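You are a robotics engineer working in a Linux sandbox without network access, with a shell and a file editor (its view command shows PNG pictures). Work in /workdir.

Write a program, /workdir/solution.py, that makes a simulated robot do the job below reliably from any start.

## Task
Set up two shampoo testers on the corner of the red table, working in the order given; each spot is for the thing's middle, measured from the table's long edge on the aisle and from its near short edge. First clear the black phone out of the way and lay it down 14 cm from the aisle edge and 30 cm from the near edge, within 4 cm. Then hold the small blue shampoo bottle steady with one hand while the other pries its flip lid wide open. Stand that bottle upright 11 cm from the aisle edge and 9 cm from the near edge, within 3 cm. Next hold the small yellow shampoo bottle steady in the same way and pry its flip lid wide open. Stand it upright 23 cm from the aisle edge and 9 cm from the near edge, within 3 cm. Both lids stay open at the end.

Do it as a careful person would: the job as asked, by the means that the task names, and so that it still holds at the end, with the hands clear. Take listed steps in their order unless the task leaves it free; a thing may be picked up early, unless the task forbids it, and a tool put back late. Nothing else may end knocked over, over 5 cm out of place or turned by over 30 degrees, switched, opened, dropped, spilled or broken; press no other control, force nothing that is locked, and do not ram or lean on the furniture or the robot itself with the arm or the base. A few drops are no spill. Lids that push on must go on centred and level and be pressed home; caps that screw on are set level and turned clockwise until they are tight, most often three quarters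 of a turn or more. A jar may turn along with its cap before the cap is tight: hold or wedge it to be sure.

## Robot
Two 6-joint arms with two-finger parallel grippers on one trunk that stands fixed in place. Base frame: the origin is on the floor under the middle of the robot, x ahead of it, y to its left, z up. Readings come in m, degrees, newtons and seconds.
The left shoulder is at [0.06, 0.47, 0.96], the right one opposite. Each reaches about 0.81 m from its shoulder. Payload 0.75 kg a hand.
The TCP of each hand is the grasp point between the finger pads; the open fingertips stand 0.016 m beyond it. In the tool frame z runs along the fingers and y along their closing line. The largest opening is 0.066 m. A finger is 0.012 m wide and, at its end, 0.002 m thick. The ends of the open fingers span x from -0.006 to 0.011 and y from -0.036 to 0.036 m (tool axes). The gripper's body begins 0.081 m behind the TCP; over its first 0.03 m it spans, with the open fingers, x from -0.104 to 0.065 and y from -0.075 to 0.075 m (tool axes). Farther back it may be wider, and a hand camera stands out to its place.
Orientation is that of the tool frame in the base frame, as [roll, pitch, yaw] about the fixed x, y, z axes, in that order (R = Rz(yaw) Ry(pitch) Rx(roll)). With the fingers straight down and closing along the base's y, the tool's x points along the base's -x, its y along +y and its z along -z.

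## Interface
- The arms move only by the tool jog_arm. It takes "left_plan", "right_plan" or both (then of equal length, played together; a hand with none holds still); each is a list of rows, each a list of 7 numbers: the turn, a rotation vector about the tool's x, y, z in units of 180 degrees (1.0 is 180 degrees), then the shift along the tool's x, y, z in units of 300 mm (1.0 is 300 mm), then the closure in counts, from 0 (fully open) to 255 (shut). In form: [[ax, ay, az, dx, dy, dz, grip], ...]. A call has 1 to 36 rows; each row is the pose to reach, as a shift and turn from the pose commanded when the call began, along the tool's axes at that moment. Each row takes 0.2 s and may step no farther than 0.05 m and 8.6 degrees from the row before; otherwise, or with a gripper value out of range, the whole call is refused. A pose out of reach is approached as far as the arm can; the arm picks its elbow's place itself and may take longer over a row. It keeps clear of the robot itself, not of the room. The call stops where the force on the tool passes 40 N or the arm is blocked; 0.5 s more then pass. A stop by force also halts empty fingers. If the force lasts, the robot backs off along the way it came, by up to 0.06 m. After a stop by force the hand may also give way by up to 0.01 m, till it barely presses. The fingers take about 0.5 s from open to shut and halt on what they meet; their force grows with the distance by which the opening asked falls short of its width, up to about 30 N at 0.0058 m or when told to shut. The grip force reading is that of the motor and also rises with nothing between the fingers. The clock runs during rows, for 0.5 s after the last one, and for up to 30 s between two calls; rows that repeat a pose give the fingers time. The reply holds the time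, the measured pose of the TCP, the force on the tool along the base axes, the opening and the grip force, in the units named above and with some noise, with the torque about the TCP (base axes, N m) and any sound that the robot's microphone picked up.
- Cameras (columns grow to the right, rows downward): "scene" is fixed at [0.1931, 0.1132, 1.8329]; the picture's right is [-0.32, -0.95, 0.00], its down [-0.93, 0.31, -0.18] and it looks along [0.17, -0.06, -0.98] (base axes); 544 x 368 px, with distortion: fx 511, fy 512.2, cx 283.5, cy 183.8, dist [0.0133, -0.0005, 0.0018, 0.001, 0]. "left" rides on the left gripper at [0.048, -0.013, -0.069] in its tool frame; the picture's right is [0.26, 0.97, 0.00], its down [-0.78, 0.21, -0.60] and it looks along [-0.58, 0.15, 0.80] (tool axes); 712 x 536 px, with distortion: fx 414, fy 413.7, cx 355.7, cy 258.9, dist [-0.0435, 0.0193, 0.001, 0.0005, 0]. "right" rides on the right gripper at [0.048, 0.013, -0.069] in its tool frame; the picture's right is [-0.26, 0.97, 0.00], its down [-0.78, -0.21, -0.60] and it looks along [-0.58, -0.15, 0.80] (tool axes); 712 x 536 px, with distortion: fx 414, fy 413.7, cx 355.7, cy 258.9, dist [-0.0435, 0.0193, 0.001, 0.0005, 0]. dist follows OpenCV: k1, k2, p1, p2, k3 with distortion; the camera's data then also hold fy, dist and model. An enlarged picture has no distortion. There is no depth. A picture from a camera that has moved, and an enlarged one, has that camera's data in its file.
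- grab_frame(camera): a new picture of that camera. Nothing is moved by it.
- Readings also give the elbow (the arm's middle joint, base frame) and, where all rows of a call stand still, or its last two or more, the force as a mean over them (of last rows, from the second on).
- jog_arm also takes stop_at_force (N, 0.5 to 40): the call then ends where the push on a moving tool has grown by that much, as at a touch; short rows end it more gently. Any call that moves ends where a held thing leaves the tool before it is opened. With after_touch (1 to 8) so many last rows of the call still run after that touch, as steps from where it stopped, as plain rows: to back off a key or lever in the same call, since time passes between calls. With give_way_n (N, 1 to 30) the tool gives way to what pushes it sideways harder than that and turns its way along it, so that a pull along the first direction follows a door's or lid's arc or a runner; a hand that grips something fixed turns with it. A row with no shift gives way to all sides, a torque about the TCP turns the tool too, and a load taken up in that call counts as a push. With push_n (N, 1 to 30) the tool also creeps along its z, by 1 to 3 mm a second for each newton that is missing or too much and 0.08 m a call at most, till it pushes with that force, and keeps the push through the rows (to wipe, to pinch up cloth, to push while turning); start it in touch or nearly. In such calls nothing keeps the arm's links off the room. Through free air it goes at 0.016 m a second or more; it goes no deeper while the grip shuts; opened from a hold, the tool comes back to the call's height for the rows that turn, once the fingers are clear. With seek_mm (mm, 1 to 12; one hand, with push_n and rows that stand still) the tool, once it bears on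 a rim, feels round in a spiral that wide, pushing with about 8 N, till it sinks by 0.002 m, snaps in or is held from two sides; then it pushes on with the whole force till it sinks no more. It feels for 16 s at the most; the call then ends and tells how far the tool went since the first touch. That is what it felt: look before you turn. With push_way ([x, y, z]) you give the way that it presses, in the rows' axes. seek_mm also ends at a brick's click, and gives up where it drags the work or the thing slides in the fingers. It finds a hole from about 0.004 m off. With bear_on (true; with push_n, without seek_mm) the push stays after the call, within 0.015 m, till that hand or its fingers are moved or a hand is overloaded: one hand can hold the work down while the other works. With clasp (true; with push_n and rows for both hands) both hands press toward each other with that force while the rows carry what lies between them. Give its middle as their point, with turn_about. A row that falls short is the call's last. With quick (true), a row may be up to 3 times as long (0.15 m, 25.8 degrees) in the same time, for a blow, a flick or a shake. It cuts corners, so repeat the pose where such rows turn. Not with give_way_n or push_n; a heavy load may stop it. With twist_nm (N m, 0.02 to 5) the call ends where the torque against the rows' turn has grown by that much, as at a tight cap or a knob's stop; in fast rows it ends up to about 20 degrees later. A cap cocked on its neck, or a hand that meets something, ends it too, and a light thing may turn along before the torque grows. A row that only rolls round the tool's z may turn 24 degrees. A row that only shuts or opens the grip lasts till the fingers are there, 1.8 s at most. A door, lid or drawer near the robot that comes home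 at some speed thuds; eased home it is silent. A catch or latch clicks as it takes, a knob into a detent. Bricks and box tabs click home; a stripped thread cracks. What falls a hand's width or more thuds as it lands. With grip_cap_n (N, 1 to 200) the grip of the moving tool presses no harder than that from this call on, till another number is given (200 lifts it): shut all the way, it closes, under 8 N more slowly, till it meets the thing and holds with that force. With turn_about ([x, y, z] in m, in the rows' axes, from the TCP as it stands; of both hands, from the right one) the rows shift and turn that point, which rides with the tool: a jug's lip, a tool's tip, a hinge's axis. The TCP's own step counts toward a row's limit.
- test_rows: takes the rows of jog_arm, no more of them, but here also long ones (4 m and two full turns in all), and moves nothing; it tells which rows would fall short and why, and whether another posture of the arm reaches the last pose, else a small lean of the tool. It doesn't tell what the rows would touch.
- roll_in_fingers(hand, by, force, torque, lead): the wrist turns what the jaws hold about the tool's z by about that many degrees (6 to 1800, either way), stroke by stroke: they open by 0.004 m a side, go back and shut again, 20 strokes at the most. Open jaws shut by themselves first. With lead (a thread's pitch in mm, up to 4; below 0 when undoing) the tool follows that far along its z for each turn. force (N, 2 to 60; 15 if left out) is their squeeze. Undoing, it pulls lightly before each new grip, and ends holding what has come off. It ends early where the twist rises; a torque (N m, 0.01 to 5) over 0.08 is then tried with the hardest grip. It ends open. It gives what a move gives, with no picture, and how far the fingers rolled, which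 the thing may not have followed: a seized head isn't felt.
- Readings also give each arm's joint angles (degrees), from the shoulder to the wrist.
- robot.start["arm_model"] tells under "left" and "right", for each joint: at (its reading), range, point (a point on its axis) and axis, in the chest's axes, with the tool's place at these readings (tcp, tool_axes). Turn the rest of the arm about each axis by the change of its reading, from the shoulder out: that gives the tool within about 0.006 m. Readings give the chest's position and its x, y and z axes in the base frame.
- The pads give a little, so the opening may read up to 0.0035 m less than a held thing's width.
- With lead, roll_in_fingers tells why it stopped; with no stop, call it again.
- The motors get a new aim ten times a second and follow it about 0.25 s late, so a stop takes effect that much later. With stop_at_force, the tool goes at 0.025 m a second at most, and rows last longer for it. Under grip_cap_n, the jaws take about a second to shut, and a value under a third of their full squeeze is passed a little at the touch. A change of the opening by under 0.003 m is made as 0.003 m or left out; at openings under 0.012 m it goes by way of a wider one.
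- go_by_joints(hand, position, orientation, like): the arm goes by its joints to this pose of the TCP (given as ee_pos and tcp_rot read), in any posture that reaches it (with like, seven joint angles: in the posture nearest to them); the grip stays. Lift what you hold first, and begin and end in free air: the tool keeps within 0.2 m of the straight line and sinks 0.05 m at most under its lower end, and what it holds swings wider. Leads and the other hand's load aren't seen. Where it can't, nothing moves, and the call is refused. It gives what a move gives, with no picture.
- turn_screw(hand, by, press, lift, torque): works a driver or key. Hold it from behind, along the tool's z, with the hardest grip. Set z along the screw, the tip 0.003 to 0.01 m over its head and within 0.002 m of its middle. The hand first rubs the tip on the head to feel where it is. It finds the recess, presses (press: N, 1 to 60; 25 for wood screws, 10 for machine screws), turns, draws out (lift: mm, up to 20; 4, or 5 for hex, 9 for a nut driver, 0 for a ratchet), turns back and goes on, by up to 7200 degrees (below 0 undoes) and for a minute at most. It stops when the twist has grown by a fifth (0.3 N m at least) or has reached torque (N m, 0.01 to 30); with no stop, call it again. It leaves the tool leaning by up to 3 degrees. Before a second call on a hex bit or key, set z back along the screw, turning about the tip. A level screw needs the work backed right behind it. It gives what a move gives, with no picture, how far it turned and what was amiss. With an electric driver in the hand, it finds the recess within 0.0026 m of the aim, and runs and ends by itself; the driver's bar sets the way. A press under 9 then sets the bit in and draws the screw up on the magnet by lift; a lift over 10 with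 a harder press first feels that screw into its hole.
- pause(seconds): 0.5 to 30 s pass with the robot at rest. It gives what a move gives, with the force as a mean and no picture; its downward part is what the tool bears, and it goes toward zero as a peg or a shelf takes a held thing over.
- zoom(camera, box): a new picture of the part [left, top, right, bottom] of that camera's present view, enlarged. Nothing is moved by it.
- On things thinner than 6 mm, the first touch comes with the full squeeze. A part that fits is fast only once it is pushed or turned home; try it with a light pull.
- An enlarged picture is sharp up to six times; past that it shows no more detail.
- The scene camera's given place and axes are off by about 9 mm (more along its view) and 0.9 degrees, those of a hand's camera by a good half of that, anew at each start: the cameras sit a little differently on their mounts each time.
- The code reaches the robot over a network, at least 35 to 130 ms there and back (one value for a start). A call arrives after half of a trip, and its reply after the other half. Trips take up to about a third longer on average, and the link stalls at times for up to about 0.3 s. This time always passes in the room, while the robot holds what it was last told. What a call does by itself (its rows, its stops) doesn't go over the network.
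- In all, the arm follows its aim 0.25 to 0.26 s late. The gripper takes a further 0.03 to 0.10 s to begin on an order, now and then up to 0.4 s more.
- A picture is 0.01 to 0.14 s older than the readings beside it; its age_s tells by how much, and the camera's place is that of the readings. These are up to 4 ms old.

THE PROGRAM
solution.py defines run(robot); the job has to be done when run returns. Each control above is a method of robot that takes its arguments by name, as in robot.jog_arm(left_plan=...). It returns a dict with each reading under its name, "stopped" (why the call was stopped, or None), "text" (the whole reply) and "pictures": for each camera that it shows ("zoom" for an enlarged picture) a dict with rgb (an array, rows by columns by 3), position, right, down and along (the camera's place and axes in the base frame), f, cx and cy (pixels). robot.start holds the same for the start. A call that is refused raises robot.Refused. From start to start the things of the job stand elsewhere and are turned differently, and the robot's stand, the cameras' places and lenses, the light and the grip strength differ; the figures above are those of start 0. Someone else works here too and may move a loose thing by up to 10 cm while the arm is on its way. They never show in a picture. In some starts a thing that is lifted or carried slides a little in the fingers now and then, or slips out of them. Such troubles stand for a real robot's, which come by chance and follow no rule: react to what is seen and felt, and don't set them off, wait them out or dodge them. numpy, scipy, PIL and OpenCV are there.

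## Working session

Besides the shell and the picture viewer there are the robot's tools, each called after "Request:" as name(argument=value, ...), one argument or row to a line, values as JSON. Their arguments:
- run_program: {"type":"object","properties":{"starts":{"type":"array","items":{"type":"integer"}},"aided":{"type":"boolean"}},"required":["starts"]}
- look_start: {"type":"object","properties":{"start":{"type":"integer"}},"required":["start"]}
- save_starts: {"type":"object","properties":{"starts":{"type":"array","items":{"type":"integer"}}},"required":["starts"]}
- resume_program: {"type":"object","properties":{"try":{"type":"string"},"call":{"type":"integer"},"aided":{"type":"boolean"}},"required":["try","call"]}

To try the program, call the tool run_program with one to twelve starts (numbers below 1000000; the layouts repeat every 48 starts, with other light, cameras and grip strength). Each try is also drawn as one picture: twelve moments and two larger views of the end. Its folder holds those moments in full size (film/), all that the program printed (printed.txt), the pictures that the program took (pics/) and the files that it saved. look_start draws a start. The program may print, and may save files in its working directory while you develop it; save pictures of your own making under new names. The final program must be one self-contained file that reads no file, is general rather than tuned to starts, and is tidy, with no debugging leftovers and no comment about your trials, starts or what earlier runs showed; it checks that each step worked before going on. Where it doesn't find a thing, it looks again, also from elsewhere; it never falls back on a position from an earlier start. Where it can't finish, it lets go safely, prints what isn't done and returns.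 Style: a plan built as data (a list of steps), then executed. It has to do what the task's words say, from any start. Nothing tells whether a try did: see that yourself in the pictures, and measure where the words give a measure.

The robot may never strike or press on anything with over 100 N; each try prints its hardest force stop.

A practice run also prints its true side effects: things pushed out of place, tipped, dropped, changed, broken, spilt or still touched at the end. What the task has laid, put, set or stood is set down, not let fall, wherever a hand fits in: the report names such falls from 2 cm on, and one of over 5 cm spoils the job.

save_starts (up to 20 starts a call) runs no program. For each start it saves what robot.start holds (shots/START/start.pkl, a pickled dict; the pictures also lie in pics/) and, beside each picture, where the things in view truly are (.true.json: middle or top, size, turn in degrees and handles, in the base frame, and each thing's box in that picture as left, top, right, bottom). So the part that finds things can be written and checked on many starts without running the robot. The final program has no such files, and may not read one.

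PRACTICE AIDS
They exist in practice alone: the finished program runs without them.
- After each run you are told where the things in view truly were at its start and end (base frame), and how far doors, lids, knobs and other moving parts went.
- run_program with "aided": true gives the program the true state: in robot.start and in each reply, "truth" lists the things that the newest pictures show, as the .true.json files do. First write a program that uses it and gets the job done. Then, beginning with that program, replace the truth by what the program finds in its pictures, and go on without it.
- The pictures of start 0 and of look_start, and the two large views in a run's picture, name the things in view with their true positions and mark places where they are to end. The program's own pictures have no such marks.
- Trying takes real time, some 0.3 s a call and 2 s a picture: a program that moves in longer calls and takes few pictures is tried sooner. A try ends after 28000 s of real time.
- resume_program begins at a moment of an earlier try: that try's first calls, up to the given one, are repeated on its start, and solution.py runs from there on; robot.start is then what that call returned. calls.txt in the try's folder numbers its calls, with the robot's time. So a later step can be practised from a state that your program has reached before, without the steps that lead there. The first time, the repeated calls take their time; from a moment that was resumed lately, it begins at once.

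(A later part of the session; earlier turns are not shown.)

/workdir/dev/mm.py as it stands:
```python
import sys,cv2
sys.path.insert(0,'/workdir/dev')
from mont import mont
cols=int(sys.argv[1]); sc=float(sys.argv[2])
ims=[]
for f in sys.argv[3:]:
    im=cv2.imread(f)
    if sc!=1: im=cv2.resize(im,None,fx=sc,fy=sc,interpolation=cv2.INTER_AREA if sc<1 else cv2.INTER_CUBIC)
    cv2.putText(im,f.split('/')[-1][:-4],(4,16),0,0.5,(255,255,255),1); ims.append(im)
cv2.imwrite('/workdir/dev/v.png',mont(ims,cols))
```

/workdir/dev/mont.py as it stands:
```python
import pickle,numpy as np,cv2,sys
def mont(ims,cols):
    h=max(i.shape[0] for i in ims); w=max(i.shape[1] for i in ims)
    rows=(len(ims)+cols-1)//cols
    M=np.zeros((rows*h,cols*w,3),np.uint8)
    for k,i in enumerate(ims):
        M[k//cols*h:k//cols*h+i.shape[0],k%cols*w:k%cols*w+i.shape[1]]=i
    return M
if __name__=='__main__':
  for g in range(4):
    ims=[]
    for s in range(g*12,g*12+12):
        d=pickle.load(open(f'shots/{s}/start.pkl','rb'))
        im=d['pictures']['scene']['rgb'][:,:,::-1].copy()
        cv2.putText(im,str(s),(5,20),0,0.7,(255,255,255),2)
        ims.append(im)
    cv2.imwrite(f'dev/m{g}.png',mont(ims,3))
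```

```bash
cd /workdir; cd $(ls -d runs/* | tail -1); cat printed.txt; python3 ../../dev/mm.py 2 0.85 a.png ar.png b.png br.png
```

```text
dict_keys(['stopped', 'text', 'clock', 'left_ee_pos', 'left_tcp_rot', 'left_contact_force', 'left_torque', 'left_grip_width', 'left_grasp_force', 'left_joint angles', 'left_elbow', 'right_ee_pos', 'right_tcp_rot', 'right_contact_force', 'right_torque', 'right_grip_width', 'right_grasp_force', 'right_joint angles', 'right_elbow', 'chest position', 'chest axes', '5.91 times; it has an f, cx and cy of its own', 'truth', 'pictures', 'arm_model'])
2 r -0.034 -0.008 [0.3424 0.0576 0.9282] [-0.6  1.6  0.2] F [-4.2, -12.3, 6.2] w 0.0 23.9 q [  70   34  106   33  -50 -111] t 26.6
       [0.3666 0.0736 0.8842] [-1.4, 0.3, -2.6] []
      ([0.363, 0.078, 0.841], -44.0, 3) ([0.367, 0.08, 0.936], -0.0)
3 r -0.031 -0.008 [0.344  0.06   0.9306] [-1.1  1.9  2.6] F [-6.8, -12.8, 6.3] w 0.0 23.5 q [  70   34  105   33  -50 -111] t 27.8
       [0.3668 0.0737 0.8843] [1.8, -0.2, 1.0] []
      ([0.363, 0.078, 0.841], -44.0, 3) ([0.368, 0.081, 0.936], -0.0)
4 r -0.028 -0.008 [0.3459 0.0619 0.9307] [-1.3  1.7  2.7] F [-9.0, -15.6, 6.4] w 0.0 23.2 q [  70   35  104   33  -49 -111] t 29.0
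       [0.3686 0.0754 0.8843] [2.1, -0.2, 1.2] []
      ([0.365, 0.08, 0.841], -44.0, 4) ([0.37, 0.083, 0.936], -0.0)
7 r -0.028 -0.004 [0.3463 0.0611 0.9354] [-0.9  0.9  3.4] F [4.5, 14.2, -11.6] w 0.0 23.4 q [  69   34  104   33  -48 -111] t 30.4
       [0.3678 0.0747 0.8841] [2.3, -0.9, 1.1] []
      ([0.364, 0.079, 0.841], -44.0, 3) ([0.369, 0.082, 0.936], 0.1)
8 r -0.028 0 [0.3464 0.0611 0.9361] [-0.8  0.9  0.1] F [2.1, 6.3, -14.7] w 0.0 22.5 q [  69   34  104   33  -48 -112] t 31.6
       [0.3676 0.0745 0.8843] [1.9, -0.3, 1.4] []
      ([0.364, 0.079, 0.841], -44.0, 3) ([0.368, 0.082, 0.937], 0.7)
9 r -0.028 0.004 [0.3464 0.0607 0.9368] [-0.8  0.5 -3.2] F [3.4, 9.5, -15.8] w 0.0 22.8 q [  70   33  104   34  -47 -112] t 32.7
       [0.3671 0.0741 0.885 ] [-0.5, 1.3, 1.9] []
      ([0.364, 0.078, 0.842], -44.0, 3) ([0.368, 0.082, 0.937], 1.2)
10 r -0.028 0.008 [0.3466 0.0609 0.9442] [-0.6  0.7  0.2] F [2.2, 6.1, -10.4] w 0.0 23.5 q [  70   32  104   34  -47 -113] t 33.9
       [0.3671 0.0739 0.8855] [0.6, 1.5, -0.2] []
      ([0.364, 0.078, 0.842], -44.0, 3) ([0.369, 0.082, 0.941], 13.8)
11 r -0.028 0.012 [0.3463 0.0613 0.9529] [-0.9  1.1  4.9] F [1.7, 2.7, -9.3] w 0.0 23.4 q [  70   32  104   34  -47 -113] t 35.1
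       [0.3671 0.0739 0.8854] [-1.4, 1.3, 1.2] []
      ([0.364, 0.078, 0.842], -44.0, 3) ([0.37, 0.083, 0.942], 19.1)
12 r -0.028 0.016 [0.3463 0.0613 0.9558] [-0.9  1.1  3.8] F [-0.7, -0.4, -11.1] w 0.0 23.5 q [  70   31  104   34  -46 -113] t 36.3
       [0.367  0.0739 0.8853] [0.0, 0.5, 0.4] []
      ([0.364, 0.078, 0.842], -44.0, 3) ([0.37, 0.083, 0.942], 19.1)
13 r -0.028 0.02 [0.3461 0.0618 0.9602] [-1.1  1.6  4.2] F [0.8, 4.7, -9.6] w 0.0 22.9 q [  70   31  104   34  -46 -114] t 37.5
       [0.367  0.0739 0.8852] [-0.3, 1.4, 0.2] []
      ([0.364, 0.078, 0.842], -44.0, 3) ([0.369, 0.083, 0.942], 19.1)
14 r -0.028 0.02 [0.3463 0.0611 0.955 ] [-0.9  0.9 -1. ] F [1.3, -0.9, 6.1] w 0.0 23.6 q [  70   31  104   35  -46 -114] t 38.7
       [0.367  0.0739 0.8851] [-0.3, 1.0, 1.2] []
      ([0.364, 0.078, 0.842], -44.0, 3) ([0.369, 0.083, 0.941], 19.1)
```

View /workdir/dev/v.png

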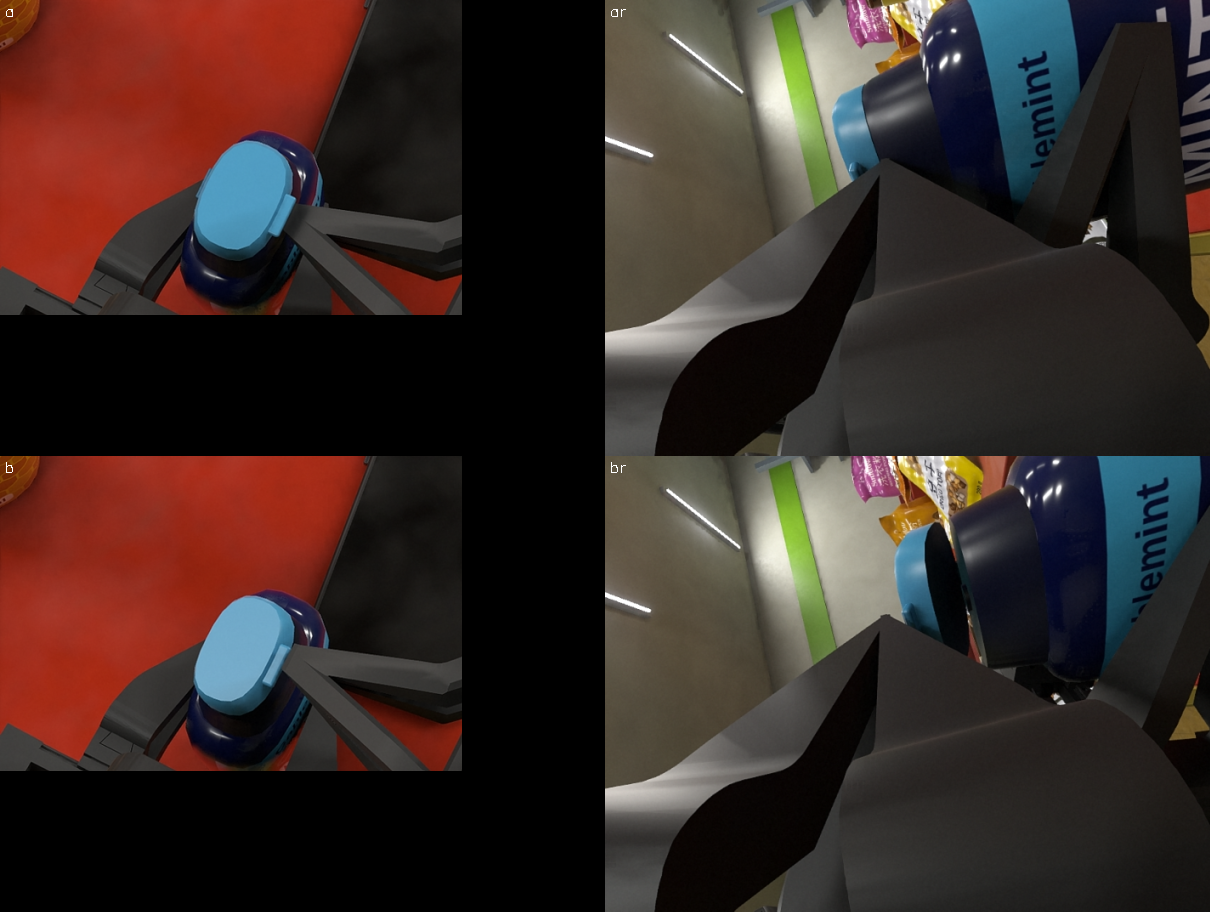

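```bash
cd /workdir; cat > dev/fingavg.py <<'E'
import pickle,numpy as np,cv2,sys
sys.path.insert(0,'dev')
from mont import mont
from scipy.spatial.transform import Rotation as Rot
np.set_printoptions(precision=4,suppress=True)
ims=[]
for s in [2,7,12,25]:
    d=pickle.load(open(f'shots/{s}/start.pkl','rb'))
    for c in ['left','right']:
        p=d['pictures'][c]; R=Rot.from_euler('xyz',d[c+'_tcp_rot'],degrees=True).as_matrix()
        print(s,c,R.T@(p['position']-d[c+'_ee_pos']),R.T@p['along'],R.T@p['right'],p['f'],p['cx'],p['cy'],p['dist'],p['rgb'].shape)
        im=p['rgb'][:,:,::-1].copy(); im=(255*(im/255.)**0.55).astype(np.uint8)
        def pr(P):
            W=np.array(P)@R.T+d[c+'_ee_pos']-p['position']; z=W@p['along']
            return np.c_[p['cx']+p['f']*(W@p['right'])/z,p['cy']+p['f']*(W@p['down'])/z]
        for sg in(1,-1):
            V=[[x,sg*y,z] for z,x0,x1,y0,y1 in[(.016,-.0035,.0085,.033,.0355),(-.034,-.022,.017,.037,.054)] for x in(x0,x1) for y in(y0,y1)]
            u=pr(V); h=cv2.convexHull(u.astype(np.int32)); cv2.polylines(im,[h],True,(0,255,0),1)
        ims.append(cv2.resize(im,None,fx=.66,fy=.66,interpolation=cv2.INTER_AREA))
cv2.imwrite('dev/v.png',mont(ims,4))
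E
python3 dev/fingavg.py
```

```text
2 left [ 0.0477 -0.0142 -0.0694] [-0.5746  0.1526  0.8041] [ 0.2562  0.9666 -0.0002] 414.0 355.7 258.9 [-0.0435  0.0193  0.001   0.0005  0.    ] (536, 712, 3)
2 right [ 0.0484  0.0126 -0.0687] [-0.5744 -0.1528  0.8041] [-0.2561  0.9667  0.0008] 414.0 355.7 258.9 [-0.0435  0.0193  0.001   0.0005  0.    ] (536, 712, 3)
7 left [ 0.0479 -0.0145 -0.0697] [-0.5761  0.1533  0.8028] [ 0.2562  0.9666 -0.0007] 414.0 355.7 258.9 [-0.0435  0.0193  0.001   0.0005  0.    ] (536, 712, 3)
7 right [ 0.0489  0.0127 -0.0687] [-0.5751 -0.152   0.8038] [-0.2563  0.9667 -0.0006] 414.0 355.7 258.9 [-0.0435  0.0193  0.001   0.0005  0.    ] (536, 712, 3)
12 left [ 0.0493 -0.0115 -0.0698] [-0.577   0.1523  0.8024] [0.2567 0.9665 0.0013] 414.0 355.7 258.9 [-0.0435  0.0193  0.001   0.0005  0.    ] (536, 712, 3)
12 right [ 0.0472  0.0132 -0.0687] [-0.5761 -0.1521  0.8031] [-0.2554  0.9668 -0.0002] 414.0 355.7 258.9 [-0.0435  0.0193  0.001   0.0005  0.    ] (536, 712, 3)
25 left [ 0.0469 -0.0142 -0.0699] [-0.577   0.1528  0.8022] [ 0.2545  0.9671 -0.0011] 414.0 355.7 258.9 [-0.0435  0.0193  0.001   0.0005  0.    ] (536, 712, 3)
25 right [ 0.0487  0.0124 -0.0684] [-0.5768 -0.153   0.8024] [-0.2566  0.9665 -0.0003] 414.0 355.7 258.9 [-0.0435  0.0193  0.001   0.0005  0.    ] (536, 712, 3)
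```

View /workdir/dev/v.png

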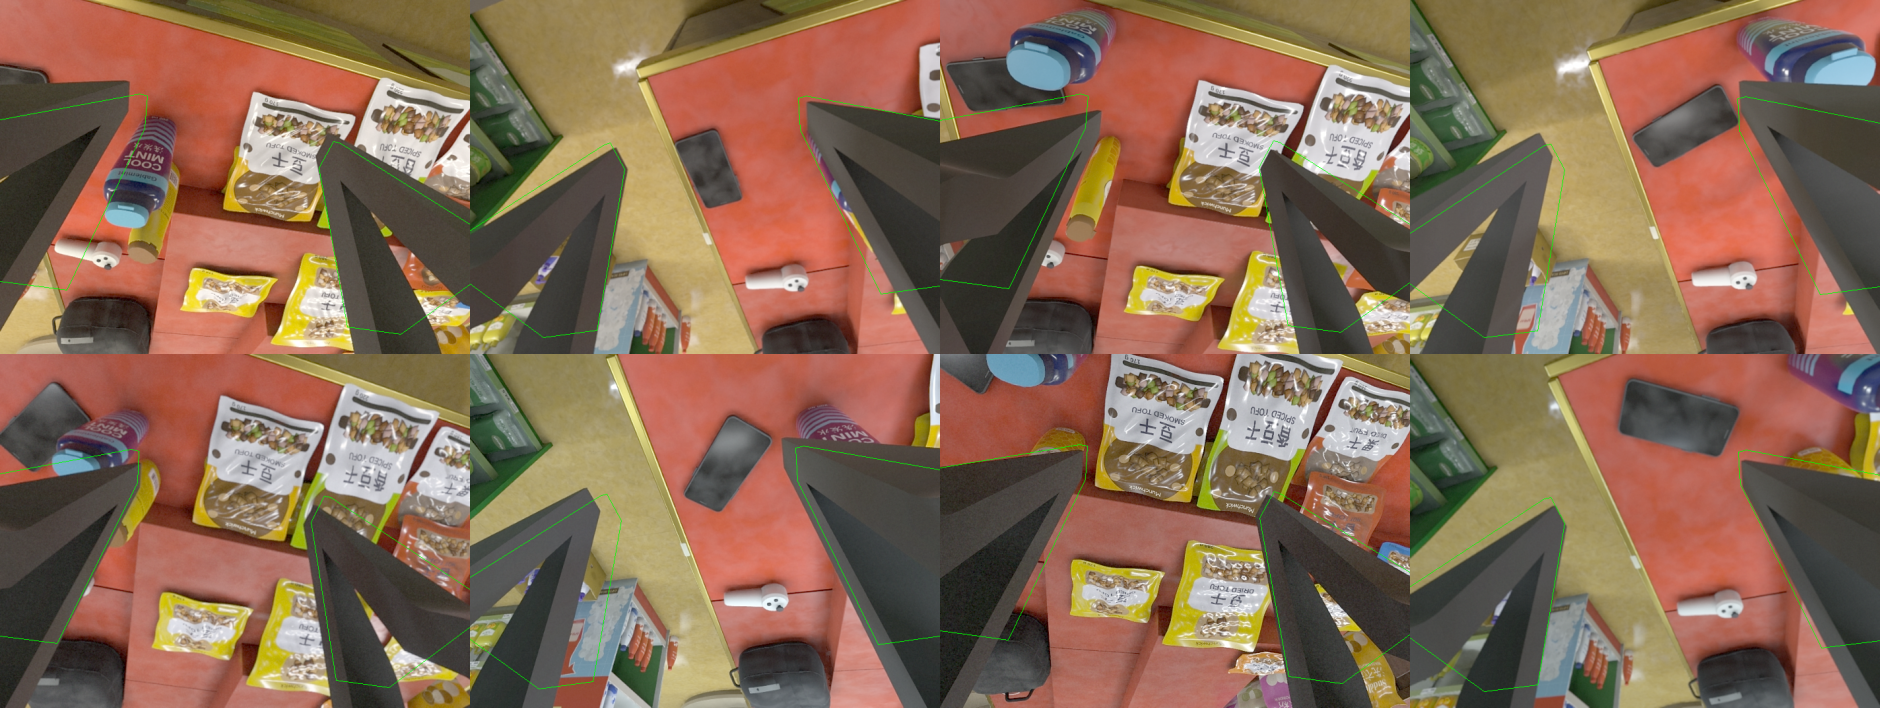

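```bash
cd /workdir; ls; ls dev runs; cat dev/arm.py
```

```text
dev
pics
runs
shots
solution.py
start0
dev:
arm.py
base0.py
camerr.py
camerr2.py
col.py
fingavg.py
kin.py
m0.png
m1.png
m2.png
m2.py
m3.png
m3.py
mm.py
model0.py
mont.py
summ.py
sysid.py
sysid2.py
v.png

runs:
002_start1
005_start0
006_start1
007_start0
008_start0
009_start0
010_start0
011_start0
import numpy as np, cv2, pickle, time
from scipy.spatial.transform import Rotation as Rot
from scipy.optimize import least_squares
np.set_printoptions(precision=4,suppress=True,linewidth=160)
UP=np.array([0,0,1.])
def rot(axis,deg): return Rot.from_rotvec(np.asarray(axis,float)*deg,degrees=True).as_matrix()
def rotvec(R): return Rot.from_matrix(R).as_rotvec(degrees=True)
def heading(deg): return np.array([np.cos(np.radians(deg)),np.sin(np.radians(deg)),0.])
def wrap(d): return (np.asarray(d)+180)%360-180
def tool(az,pitch,roll=0):
    return Rot.from_euler('ZYZ',[az,90+pitch,roll],degrees=True).as_matrix()
class Link:
    def __init__(s,robot):
        s.robot=robot; s.state=dict(robot.start); s.n=0
    def call(s,name,**k):
        o=getattr(s.robot,name)(**k); s.state.update(o); s.n+=1; return o
class Arm:
    def __init__(s,link,side):
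        s.link=link; s.side=side; m=link.state['arm_model'][side]
        chest=np.array(link.state['chest position']); P=np.array(m['point'])+chest
        s.shoulder=P[1]; up=P[3]-P[1]
        s.upper=np.linalg.norm(up); s.fore=np.linalg.norm(P[5]-P[3]); s.hand=np.linalg.norm(np.array(m['tcp'])+chest-P[5])
        g=round(m['axis'][0][2]); s.sign=np.array([g,1,1,g,1,g])
        s.crook=np.degrees(np.arctan2(up@heading(g*m['at'][0]),up[2]))-m['at'][1]
        s.limits=np.delete(np.array(m['range']),2,0)
        s.aim=s.pose(); s.grip=0; s.trim=np.zeros((2,3))
    def read(s,k): return s.link.state[f'{s.side}_{k}']
    def pose(s): return np.array(s.read('ee_pos')),Rot.from_euler('xyz',s.read('tcp_rot'),degrees=True).as_matrix()
    def joints(s): return np.delete(s.read('joint angles'),2)*s.sign
    def frames(s,q):
        out=heading(q[0]); a=np.radians([q[1]+s.crook,q[1]+q[2]])
        elbow=s.shoulder+s.upper*(np.sin(a[0])*out+np.cos(a[0])*UP)
        wrist=elbow+s.fore*(np.sin(a[1])*out+np.cos(a[1])*UP)
        return elbow,wrist,Rot.from_euler('ZY',[q[0],q[1]+q[2]],degrees=True).as_matrix()
    def forward(s,q):
        _,w,F=s.frames(q); R=F@Rot.from_euler('ZYZ',q[3:],degrees=True).as_matrix()
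        return w+s.hand*R[:,2],R
    def big_joints(s,p,R):
        w=p-s.hand*R[:,2]-s.shoulder; d=min(np.linalg.norm(w),s.upper+s.fore-1e-4)
        bend=np.arccos(np.clip((d*d-s.upper**2-s.fore**2)/(2*s.upper*s.fore),-1,1))
        a=np.arctan2(np.hypot(w[0],w[1]),w[2])-np.arctan2(s.fore*np.sin(bend),s.upper+s.fore*np.cos(bend))
        return np.degrees([np.arctan2(w[1],w[0]),a,bend])+[0,-s.crook,s.crook]
    def inverse(s,p,R,flip=False):
        q=s.big_joints(p,R); M=s.frames(q)[2].T@R
        w=np.degrees([np.arctan2(M[1,2],M[0,2]),np.arccos(np.clip(M[2,2],-1,1)),np.arctan2(M[2,1],-M[2,0])])
        return np.r_[q,wrap([w[0]+180,-w[1],w[2]+180]) if flip else w]
    def lag(s,q,p,way):
        elbow,wrist,_=s.frames(q); load=(0.25*elbow+0.35*wrist+0.4*p-s.shoulder)@heading(q[0])
        falling=np.array([0.15,6.4*load,0.9])+s.trim[0]; rising=np.array([-0.15,0.05,-0.1])+s.trim[1]
        return (falling*(1-way)+rising*(1+way))/2
    def command(s,p,R,way):
        q=s.big_joints(p,R); _,w0,F0=s.frames(q); _,w1,F1=s.frames(q-s.lag(q,p,way)); T=F1@F0.T
        return w1+T@(p-w0),T@R
    def send(s,aims,**k):
        dense=[]; last=s.aim
        for a in aims:
            n=int(max(1,np.ceil(np.linalg.norm(a[0]-last[0])/0.048),np.ceil(np.linalg.norm(rotvec(last[1].T@a[1]))/8.3)))
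            dense+=between(last,a,n); last=a
        for i in range(0,len(dense),36):
            p0,R0=s.aim; part=dense[i:i+36]
            rows=[[*map(float,rotvec(R0.T@R)/180),*map(float,R0.T@(p-p0)/0.3),s.grip] for p,R in part]
            o=s.link.call('jog_arm',**{s.side+'_plan':rows},**k); s.aim=part[-1]
            if o['stopped']: s.aim=s.pose(); print('STOP',o['stopped']); break
        return o
    def follow(s,path,learn=True,relax=True,**k):
        q0=last=s.big_joints(*s.pose()); way=np.zeros(3); aims=[]
        for p,R in path:
            q=s.big_joints(p,R); moved=abs(q-last)>0.07
            way=np.where(moved,np.sign(q-last),way); last=np.where(moved,q,last)
            aims.append(s.command(p,R,way))
        aims+=[aims[-1]]*2
        if relax: aims.append(s.command(p,R,np.zeros(3)))
        o=s.send(aims,**k)
        if learn and not o['stopped']:
            e=s.big_joints(*s.pose())-q
            for j in range(3):
                if way[j]: s.trim[int(way[j]>0),j]+=0.5*np.clip(e[j],-.4,.4)
        return o
    def move(s,p=None,R=None,step=0.03,turn=7,**k):
        a=s.pose(); b=(a[0] if p is None else np.array(p,float),a[1] if R is None else R)
        n=int(max(1,np.ceil(np.linalg.norm(b[0]-a[0])/step),np.ceil(np.linalg.norm(rotvec(a[1].T@b[1]))/turn)))
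        return s.follow(between(a,b,n),**k)
    def reach(s,p,R,tol=0.001,**k):
        for i in range(4):
            s.move(p,R,**k)
            if np.linalg.norm(s.pose()[0]-p)<tol: break
        return i+1
    def swing(s,p,R,flip=None):
        p=np.array(p,float)
        if flip is None: flip=min((False,True),key=lambda f:abs(s.inverse(p,R,f)-s.joints()).sum())
        a=s.command(p,R,np.zeros(3)); q=s.inverse(p,R,flip)*s.sign
        o=s.link.call('go_by_joints',hand=s.side,position=[*map(float,a[0])],orientation=[*map(float,Rot.from_matrix(a[1]).as_euler('xyz',degrees=True))],like=[*map(float,np.insert(q,2,0))])
        s.aim=a
        return o
    def fingers(s,grip,rows=3,**k):
        s.grip=grip; return s.send([s.aim]*rows,**k)
    def show(s,tag='',p=None):
        a,R=s.pose()
        print(s.link.n,s.side[0],tag,a,'' if p is None else ((a-p)*1000).round(1),'F',s.read('contact_force'),'w',s.read('grip_width'),s.read('grasp_force'),'q',s.joints().round().astype(int),'t',s.link.state['clock'])
def between(a,b,n):
    r=rotvec(a[1].T@b[1])
    return [(a[0]+(b[0]-a[0])*t,a[1]@rot(r,t)) for t in np.arange(1,n+1)/n]
def proj(pic,P):
    d=np.array(P)-pic['position']; z=d@pic['along']
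    return np.stack([pic['cx']+pic['f']*(d@pic['right'])/z,pic['cy']+pic['f']*(d@pic['down'])/z],-1)
def snap(L,name,cam,box=None):
    o=L.call('grab_frame',camera=cam) if box is None else L.call('zoom',camera=cam,box=[int(round(v)) for v in box])
    pic=dict(o['pictures'][cam if box is None else 'zoom']); pic['truth']=o.get('truth'); pic['state']={k:v for k,v in L.state.items() if k not in('pictures','truth','text','arm_model')}
    cv2.imwrite(name+'.png',pic['rgb'][:,:,::-1]); pickle.dump(pic,open(name+'.pkl','wb')); return pic
def around(pic,P,r):
    u=proj(pic,P); h,w=pic['rgb'].shape[:2]; rx=r*w/h
    u=np.clip(u,[rx,r],[w-rx,h-r]); return [u[0]-rx,u[1]-r,u[0]+rx,u[1]+r]
def tru(L,name):
    for t in L.state.get('truth') or []:
        n=t['name']
        if n=='shampoo bottle': n='blue' if t['size'][2]>0.175 else 'yellow'
        if n==name or (name.endswith('lid') and n.endswith('lid') and n[:4]==name[:4]): return t
def st(L,c='blue'):
    b=tru(L,c); l=tru(L,c+' lid')
    print('     ',b and (b['centre'],b['yaw'],b['tilt']),l and (l['centre'],l['now']))
def extra(o): return [x for x in o['text'].split('\n') if not x.startswith(('left','right_','right joints','chest','clock'))]
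```

```bash
cd /workdir; cat dev/mm.py; cat dev/camerr.py; cat dev/fingavg.py; cat shots/0/pics/*scene.true.json | head -c 3000; ls shots/0 shots/0/pics
```

```text
import sys,cv2
sys.path.insert(0,'/workdir/dev')
from mont import mont
cols=int(sys.argv[1]); sc=float(sys.argv[2])
ims=[]
for f in sys.argv[3:]:
    im=cv2.imread(f)
    if sc!=1: im=cv2.resize(im,None,fx=sc,fy=sc,interpolation=cv2.INTER_AREA if sc<1 else cv2.INTER_CUBIC)
    cv2.putText(im,f.split('/')[-1][:-4],(4,16),0,0.5,(255,255,255),1); ims.append(im)
cv2.imwrite('/workdir/dev/v.png',mont(ims,cols))
import json,pickle,numpy as np,itertools
from scipy.spatial.transform import Rotation as Rot
from scipy.optimize import least_squares
np.set_printoptions(precision=1,suppress=True,linewidth=160)
def proj(pic,P,x=np.zeros(6)):
    R=Rot.from_rotvec(x[3:]).as_matrix()@np.array([pic['right'],pic['down'],pic['along']]).T
    c=(P-pic['position']-x[:3])@R
    a,b=c[:,0]/c[:,2],c[:,1]/c[:,2]
    k1,k2,p1,p2,k3=pic.get('dist',np.zeros(5)); r=a*a+b*b; g=1+k1*r+k2*r*r
    return np.c_[pic['cx']+pic['f']*(a*g+2*p1*a*b+p2*(r+2*a*a)),pic['cy']+pic.get('fy',pic['f'])*(b*g+p1*(r+2*b*b)+2*p2*a*b)]
def corners(t):
    c=np.array(list(itertools.product([-.5,.5],repeat=3)))*t['size']
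    return Rot.from_euler('z',t['yaw'],degrees=True).apply(c)+t['centre']
if __name__=='__main__':
  for s in range(0,24):
    d=pickle.load(open(f'shots/{s}/start.pkl','rb'))
    for c in ['scene','left','right']:
        T=[t for t in json.load(open(f'shots/{s}/pics/000_{c}.true.json'))['things'] if 'box' in t and 'size' in t and t.get('tilt')==0 and t['name'] in('black phone','shampoo bottle')]
        pic=d['pictures'][c]
        if not T: continue
        def f(x):
            r=[]
            for t in T:
                u=proj(pic,corners(t),x); r+=list(np.r_[u.min(0),u.max(0)]-t['box'])
            return np.r_[r,x[:3]/0.01,x[3:]/0.05]
        r=least_squares(f,np.zeros(6))
        print(s,c,len(T),'res0',np.abs(f(np.zeros(6))).max().round(1),'res',np.abs(r.fun[:-6]).max().round(1),r.x[:3]*1000,np.degrees(r.x[3:]))
import pickle,numpy as np,cv2,sys
sys.path.insert(0,'dev')
from mont import mont
from scipy.spatial.transform import Rotation as Rot
np.set_printoptions(precision=4,suppress=True)
ims=[]
for s in [2,7,12,25]:
    d=pickle.load(open(f'shots/{s}/start.pkl','rb'))
    for c in ['left','right']:
        p=d['pictures'][c]; R=Rot.from_euler('xyz',d[c+'_tcp_rot'],degrees=True).as_matrix()
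        print(s,c,R.T@(p['position']-d[c+'_ee_pos']),R.T@p['along'],R.T@p['right'],p['f'],p['cx'],p['cy'],p['dist'],p['rgb'].shape)
        im=p['rgb'][:,:,::-1].copy(); im=(255*(im/255.)**0.55).astype(np.uint8)
        def pr(P):
            W=np.array(P)@R.T+d[c+'_ee_pos']-p['position']; z=W@p['along']
            return np.c_[p['cx']+p['f']*(W@p['right'])/z,p['cy']+p['f']*(W@p['down'])/z]
        for sg in(1,-1):
            V=[[x,sg*y,z] for z,x0,x1,y0,y1 in[(.016,-.0035,.0085,.033,.0355),(-.034,-.022,.017,.037,.054)] for x in(x0,x1) for y in(y0,y1)]
            u=pr(V); h=cv2.convexHull(u.astype(np.int32)); cv2.polylines(im,[h],True,(0,255,0),1)
        ims.append(cv2.resize(im,None,fx=.66,fy=.66,interpolation=cv2.INTER_AREA))
cv2.imwrite('dev/v.png',mont(ims,4))
{"time_s": 0.0, "things": [{"name": "black phone", "centre": [0.429, -0.018, 0.754], "size": [0.074, 0.154, 0.009], "yaw": -129.0, "tilt": 0, "foot_top_z": [0.75, 0.759], "box": [284, 126, 336, 200]}, {"name": "red table front corner", "top": [0.58, 0.01, 0.75], "size": [0.22, 0.48], "yaw": -90.0}, {"name": "shampoo bottle", "centre": [0.38, 0.165, 0.84], "size": [0.07, 0.04, 0.18], "yaw": -90.0, "tilt": 0, "foot_top_z": [0.75, 0.93], "box": [212, 185, 250, 220]}, {"name": "blue shampoo flip lid", "centre": [0.38, 0.165, 0.935], "handles": [[0.364, 0.165, 0.937]], "moves": "turns", "axis": [0.0, 1.0, 0.0], "pivot": [0.395, 0.165, 0.93], "now": -0.0, "shut_open": [0.0, 150.0], "box": [216, 186, 240, 206]}, {"name": "shampoo bottle", "centre": [0.52, 0.165, 0.835], "size": [0.066, 0.04, 0.17], "yaw": -90.0, "tilt": 0, "foot_top_z": [0.75, 0.92], "box": [196, 120, 232, 160]}, {"name": "yellow shampoo flip lid", "centre": [0.52, 0.165, 0.925], "handles": [[0.504, 0.165, 0.927]], "moves": "turns", "axis": [0.0,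 1.0, 0.0], "pivot": [0.535, 0.165, 0.92], "now": -0.0, "shut_open": [0.0, 150.0], "box": [195, 118, 218, 136]}, {"name": "snack pouch", "centre": [0.47, 0.302, 0.783], "size": [0.163, 0.201, 0.032], "yaw": -90.0, "tilt": 15, "foot_top_z": [0.742, 0.824], "box": [111, 132, 213, 244]}, {"name": "snack pouch", "centre": [0.436, 0.472, 0.786], "size": [0.157, 0.265, 0.032], "yaw": -89.0, "tilt": 12, "foot_top_z": [0.741, 0.83], "box": [29, 162, 145, 296]}, {"name": "black phone side key", "centre": [0.425, -0.064, 0.754], "handles": [[0.425, -0.065, 0.754]], "moves": "slides", "axis": [0.63, 0.78, 0.0], "now": -0.0, "shut_open": [0.0, 0.001]}, {"name": "small snack pouch", "centre": [0.521, 0.299, 0.76], "size": [0.155, 0.11, 0.021], "yaw": -90.0, "tilt": 0, "foot_top_z": [0.75, 0.771], "box": [185, 134, 201, 180]}, {"name": "black phone volume key", "centre": [0.478, -0.009, 0.754], "handles": [[0.479, -0.008, 0.754]], "moves": "slides", "axis": [-0.63, -0.78, 0.0], "now": -0.0, "shut_open": [0.0, 0.001]}, {"name": "small snack pouch", "centre": [0.521, 0.469, 0.765], "size": [0.155, 0.11, 0.03], "yaw": -90.0, "tilt": 0, "foot_top_z": [0.75, 0.78]}]}shots/0:
pics
start.pkl

shots/0/pics:
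000_left.json
000_left.png
000_left.true.json
000_right.json
000_right.png
000_right.true.json
000_scene.json
000_scene.png
000_scene.true.json
```

View /workdir/start0/pics/000_scene.png

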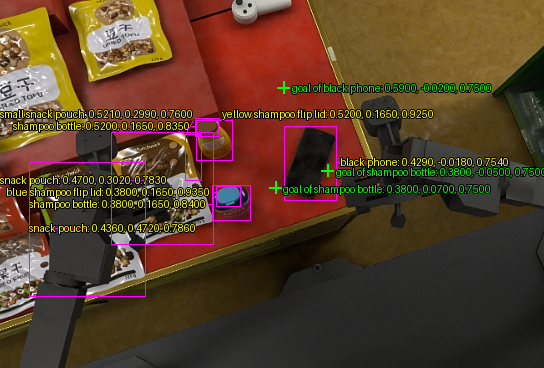

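```bash
cd /workdir; ls runs/*/ | head -150; python3 dev/mm.py 3 0.8 shots/{1,2,3,4,5,6}/pics/000_scene.png
```

```text
runs/002_start1/:
pics

runs/005_start0/:
a.pkl
a.png
az.pkl
az.png
b.pkl
b.png
c.pkl
c.png
calls.txt
cz.pkl
cz.png
film
film.png
pics
printed.txt
solution.py
sz.pkl
sz.png

runs/006_start1/:
calls.txt
film
film.png
log.pkl
pics
printed.txt
solution.py

runs/007_start0/:
calls.txt
film
film.png
hand1.pkl
hand1.png
hand2.pkl
hand2.png
hand3.pkl
hand3.png
hand4.pkl
hand4.png
pics
printed.txt
rim.pkl
rim.png
sb.pkl
sb.png
sc.pkl
sc.png
scene.pkl
scene.png
side.pkl
side.png
side_b.pkl
side_b.png
side_y.pkl
side_y.png
solution.py
sp.pkl
sp.png
sy.pkl
sy.png
top.pkl
top.png
top2.pkl
top2.png
top_b.pkl
top_b.png
top_y.pkl
top_y.png

runs/008_start0/:
calls.txt
film
film.png
pics
printed.txt
solution.py

runs/009_start0/:
calls.txt
film
film.png
front.pkl
front.png
h_open.pkl
h_open.png
h_shut.pkl
h_shut.png
h_side.pkl
h_side.png
h_tip.pkl
h_tip.png
h_tip2.pkl
h_tip2.png
pics
printed.txt
scene.pkl
scene.png
side.pkl
side.png
side2.pkl
side2.png
side_b.pkl
side_b.png
side_y.pkl
side_y.png
solution.py

runs/010_start0/:
calls.txt
film
film.png
l_near.pkl
l_near.png
l_pre.pkl
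l_pre.png
l_shut.pkl
l_shut.png
pics
printed.txt
r_near.pkl
r_near.png
r_pre.pkl
r_pre.png
s1.pkl
s1.png
s2.pkl
s2.png
solution.py

runs/011_start0/:
a.pkl
a.png
ar.pkl
ar.png
b.pkl
b.png
br.pkl
br.png
calls.txt
film
film.png
pics
printed.txt
sc.pkl
sc.png
```

View /workdir/dev/v.png

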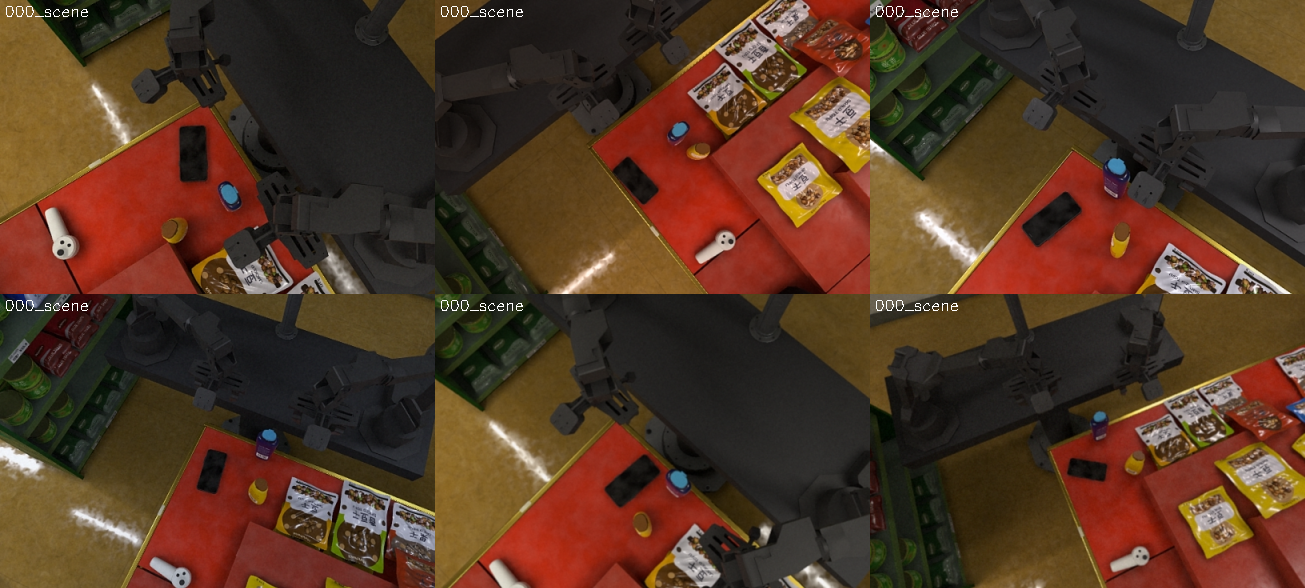

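```bash
cd /workdir; python3 dev/mm.py 3 0.62 runs/010_start0/{l_pre,l_near,r_pre,r_near,s1,s2}.png runs/007_start0/{top_b,top_y,side_y}.png; cat dev/model0.py | head -50
```

```text
MODEL0= {'left': {'at': [29.43, -2.12, 0.0, 90.84, -0.06, 91.87, 29.32], 'range': [[-175.0, 175.0], [-104.0, 70.0], [0.0, 0.0], [2.0, 178.0], [-175.0, 175.0], [-105.0, 126.0], [-175.0, 175.0]], 'point': [[0.06, 0.47, -0.048], [0.06, 0.47, 0.0], [0.06, 0.47, 0.0], [0.1021, 0.4462, 0.302], [0.2763, 0.348, 0.3065], [0.3634, 0.2988, 0.3087], [0.3625, 0.2994, 0.204]], 'axis': [[0.0, 0.0, -1.0], [0.4914, 0.8709, 0.0], [0.0, 0.0, 0.0], [0.4914, 0.8709, 0.0], [-0.8707, 0.4913, -0.0224], [0.4914, 0.8709, 0.0011], [0.0084, -0.006, 0.9999]], 'slides': [False, False, False, False, False, False, False], 'tcp': [0.3617, 0.3, 0.109], 'tool_axes': [[-1.0, 0.0011, 0.0076], [0.0011, 1.0, 0.0059], [-0.0076, 0.0059, -1.0]]}, 'right': {'at': [60.89, 19.75, 0.0, 61.53, -0.08, 99.32, 60.88], 'range': [[-175.0, 175.0], [-104.0, 70.0], [0.0, 0.0], [2.0, 178.0], [-175.0, 175.0], [-105.0, 126.0], [-175.0, 175.0]], 'point': [[0.06, -0.47, -0.0481], [0.06, -0.47, 0.0], [0.06, -0.47, 0.0], [0.1366, -0.3324, 0.2622], [0.2328, -0.1597, 0.2925], [0.2808, -0.0734, 0.3077], [0.2804, -0.0744, 0.2029]], 'axis': [[0.0, 0.0, 1.0], [-0.8737, 0.4865, 0.0], [0.0, 0.0, 0.0], [-0.8737, 0.4865, 0.0], [0.4808, 0.8636, 0.1515], [-0.8736, 0.4866, -0.0014], [-0.0039, -0.0099, -0.9999]], 'slides': [False, False, False, False, False, False, False], 'tcp': [0.2801, -0.0753, 0.1079], 'tool_axes': [[-1.0, 0.0009, 0.0031], [0.0008, 1.0, -0.0099], [-0.0031, -0.0099, -0.9999]]}}
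```

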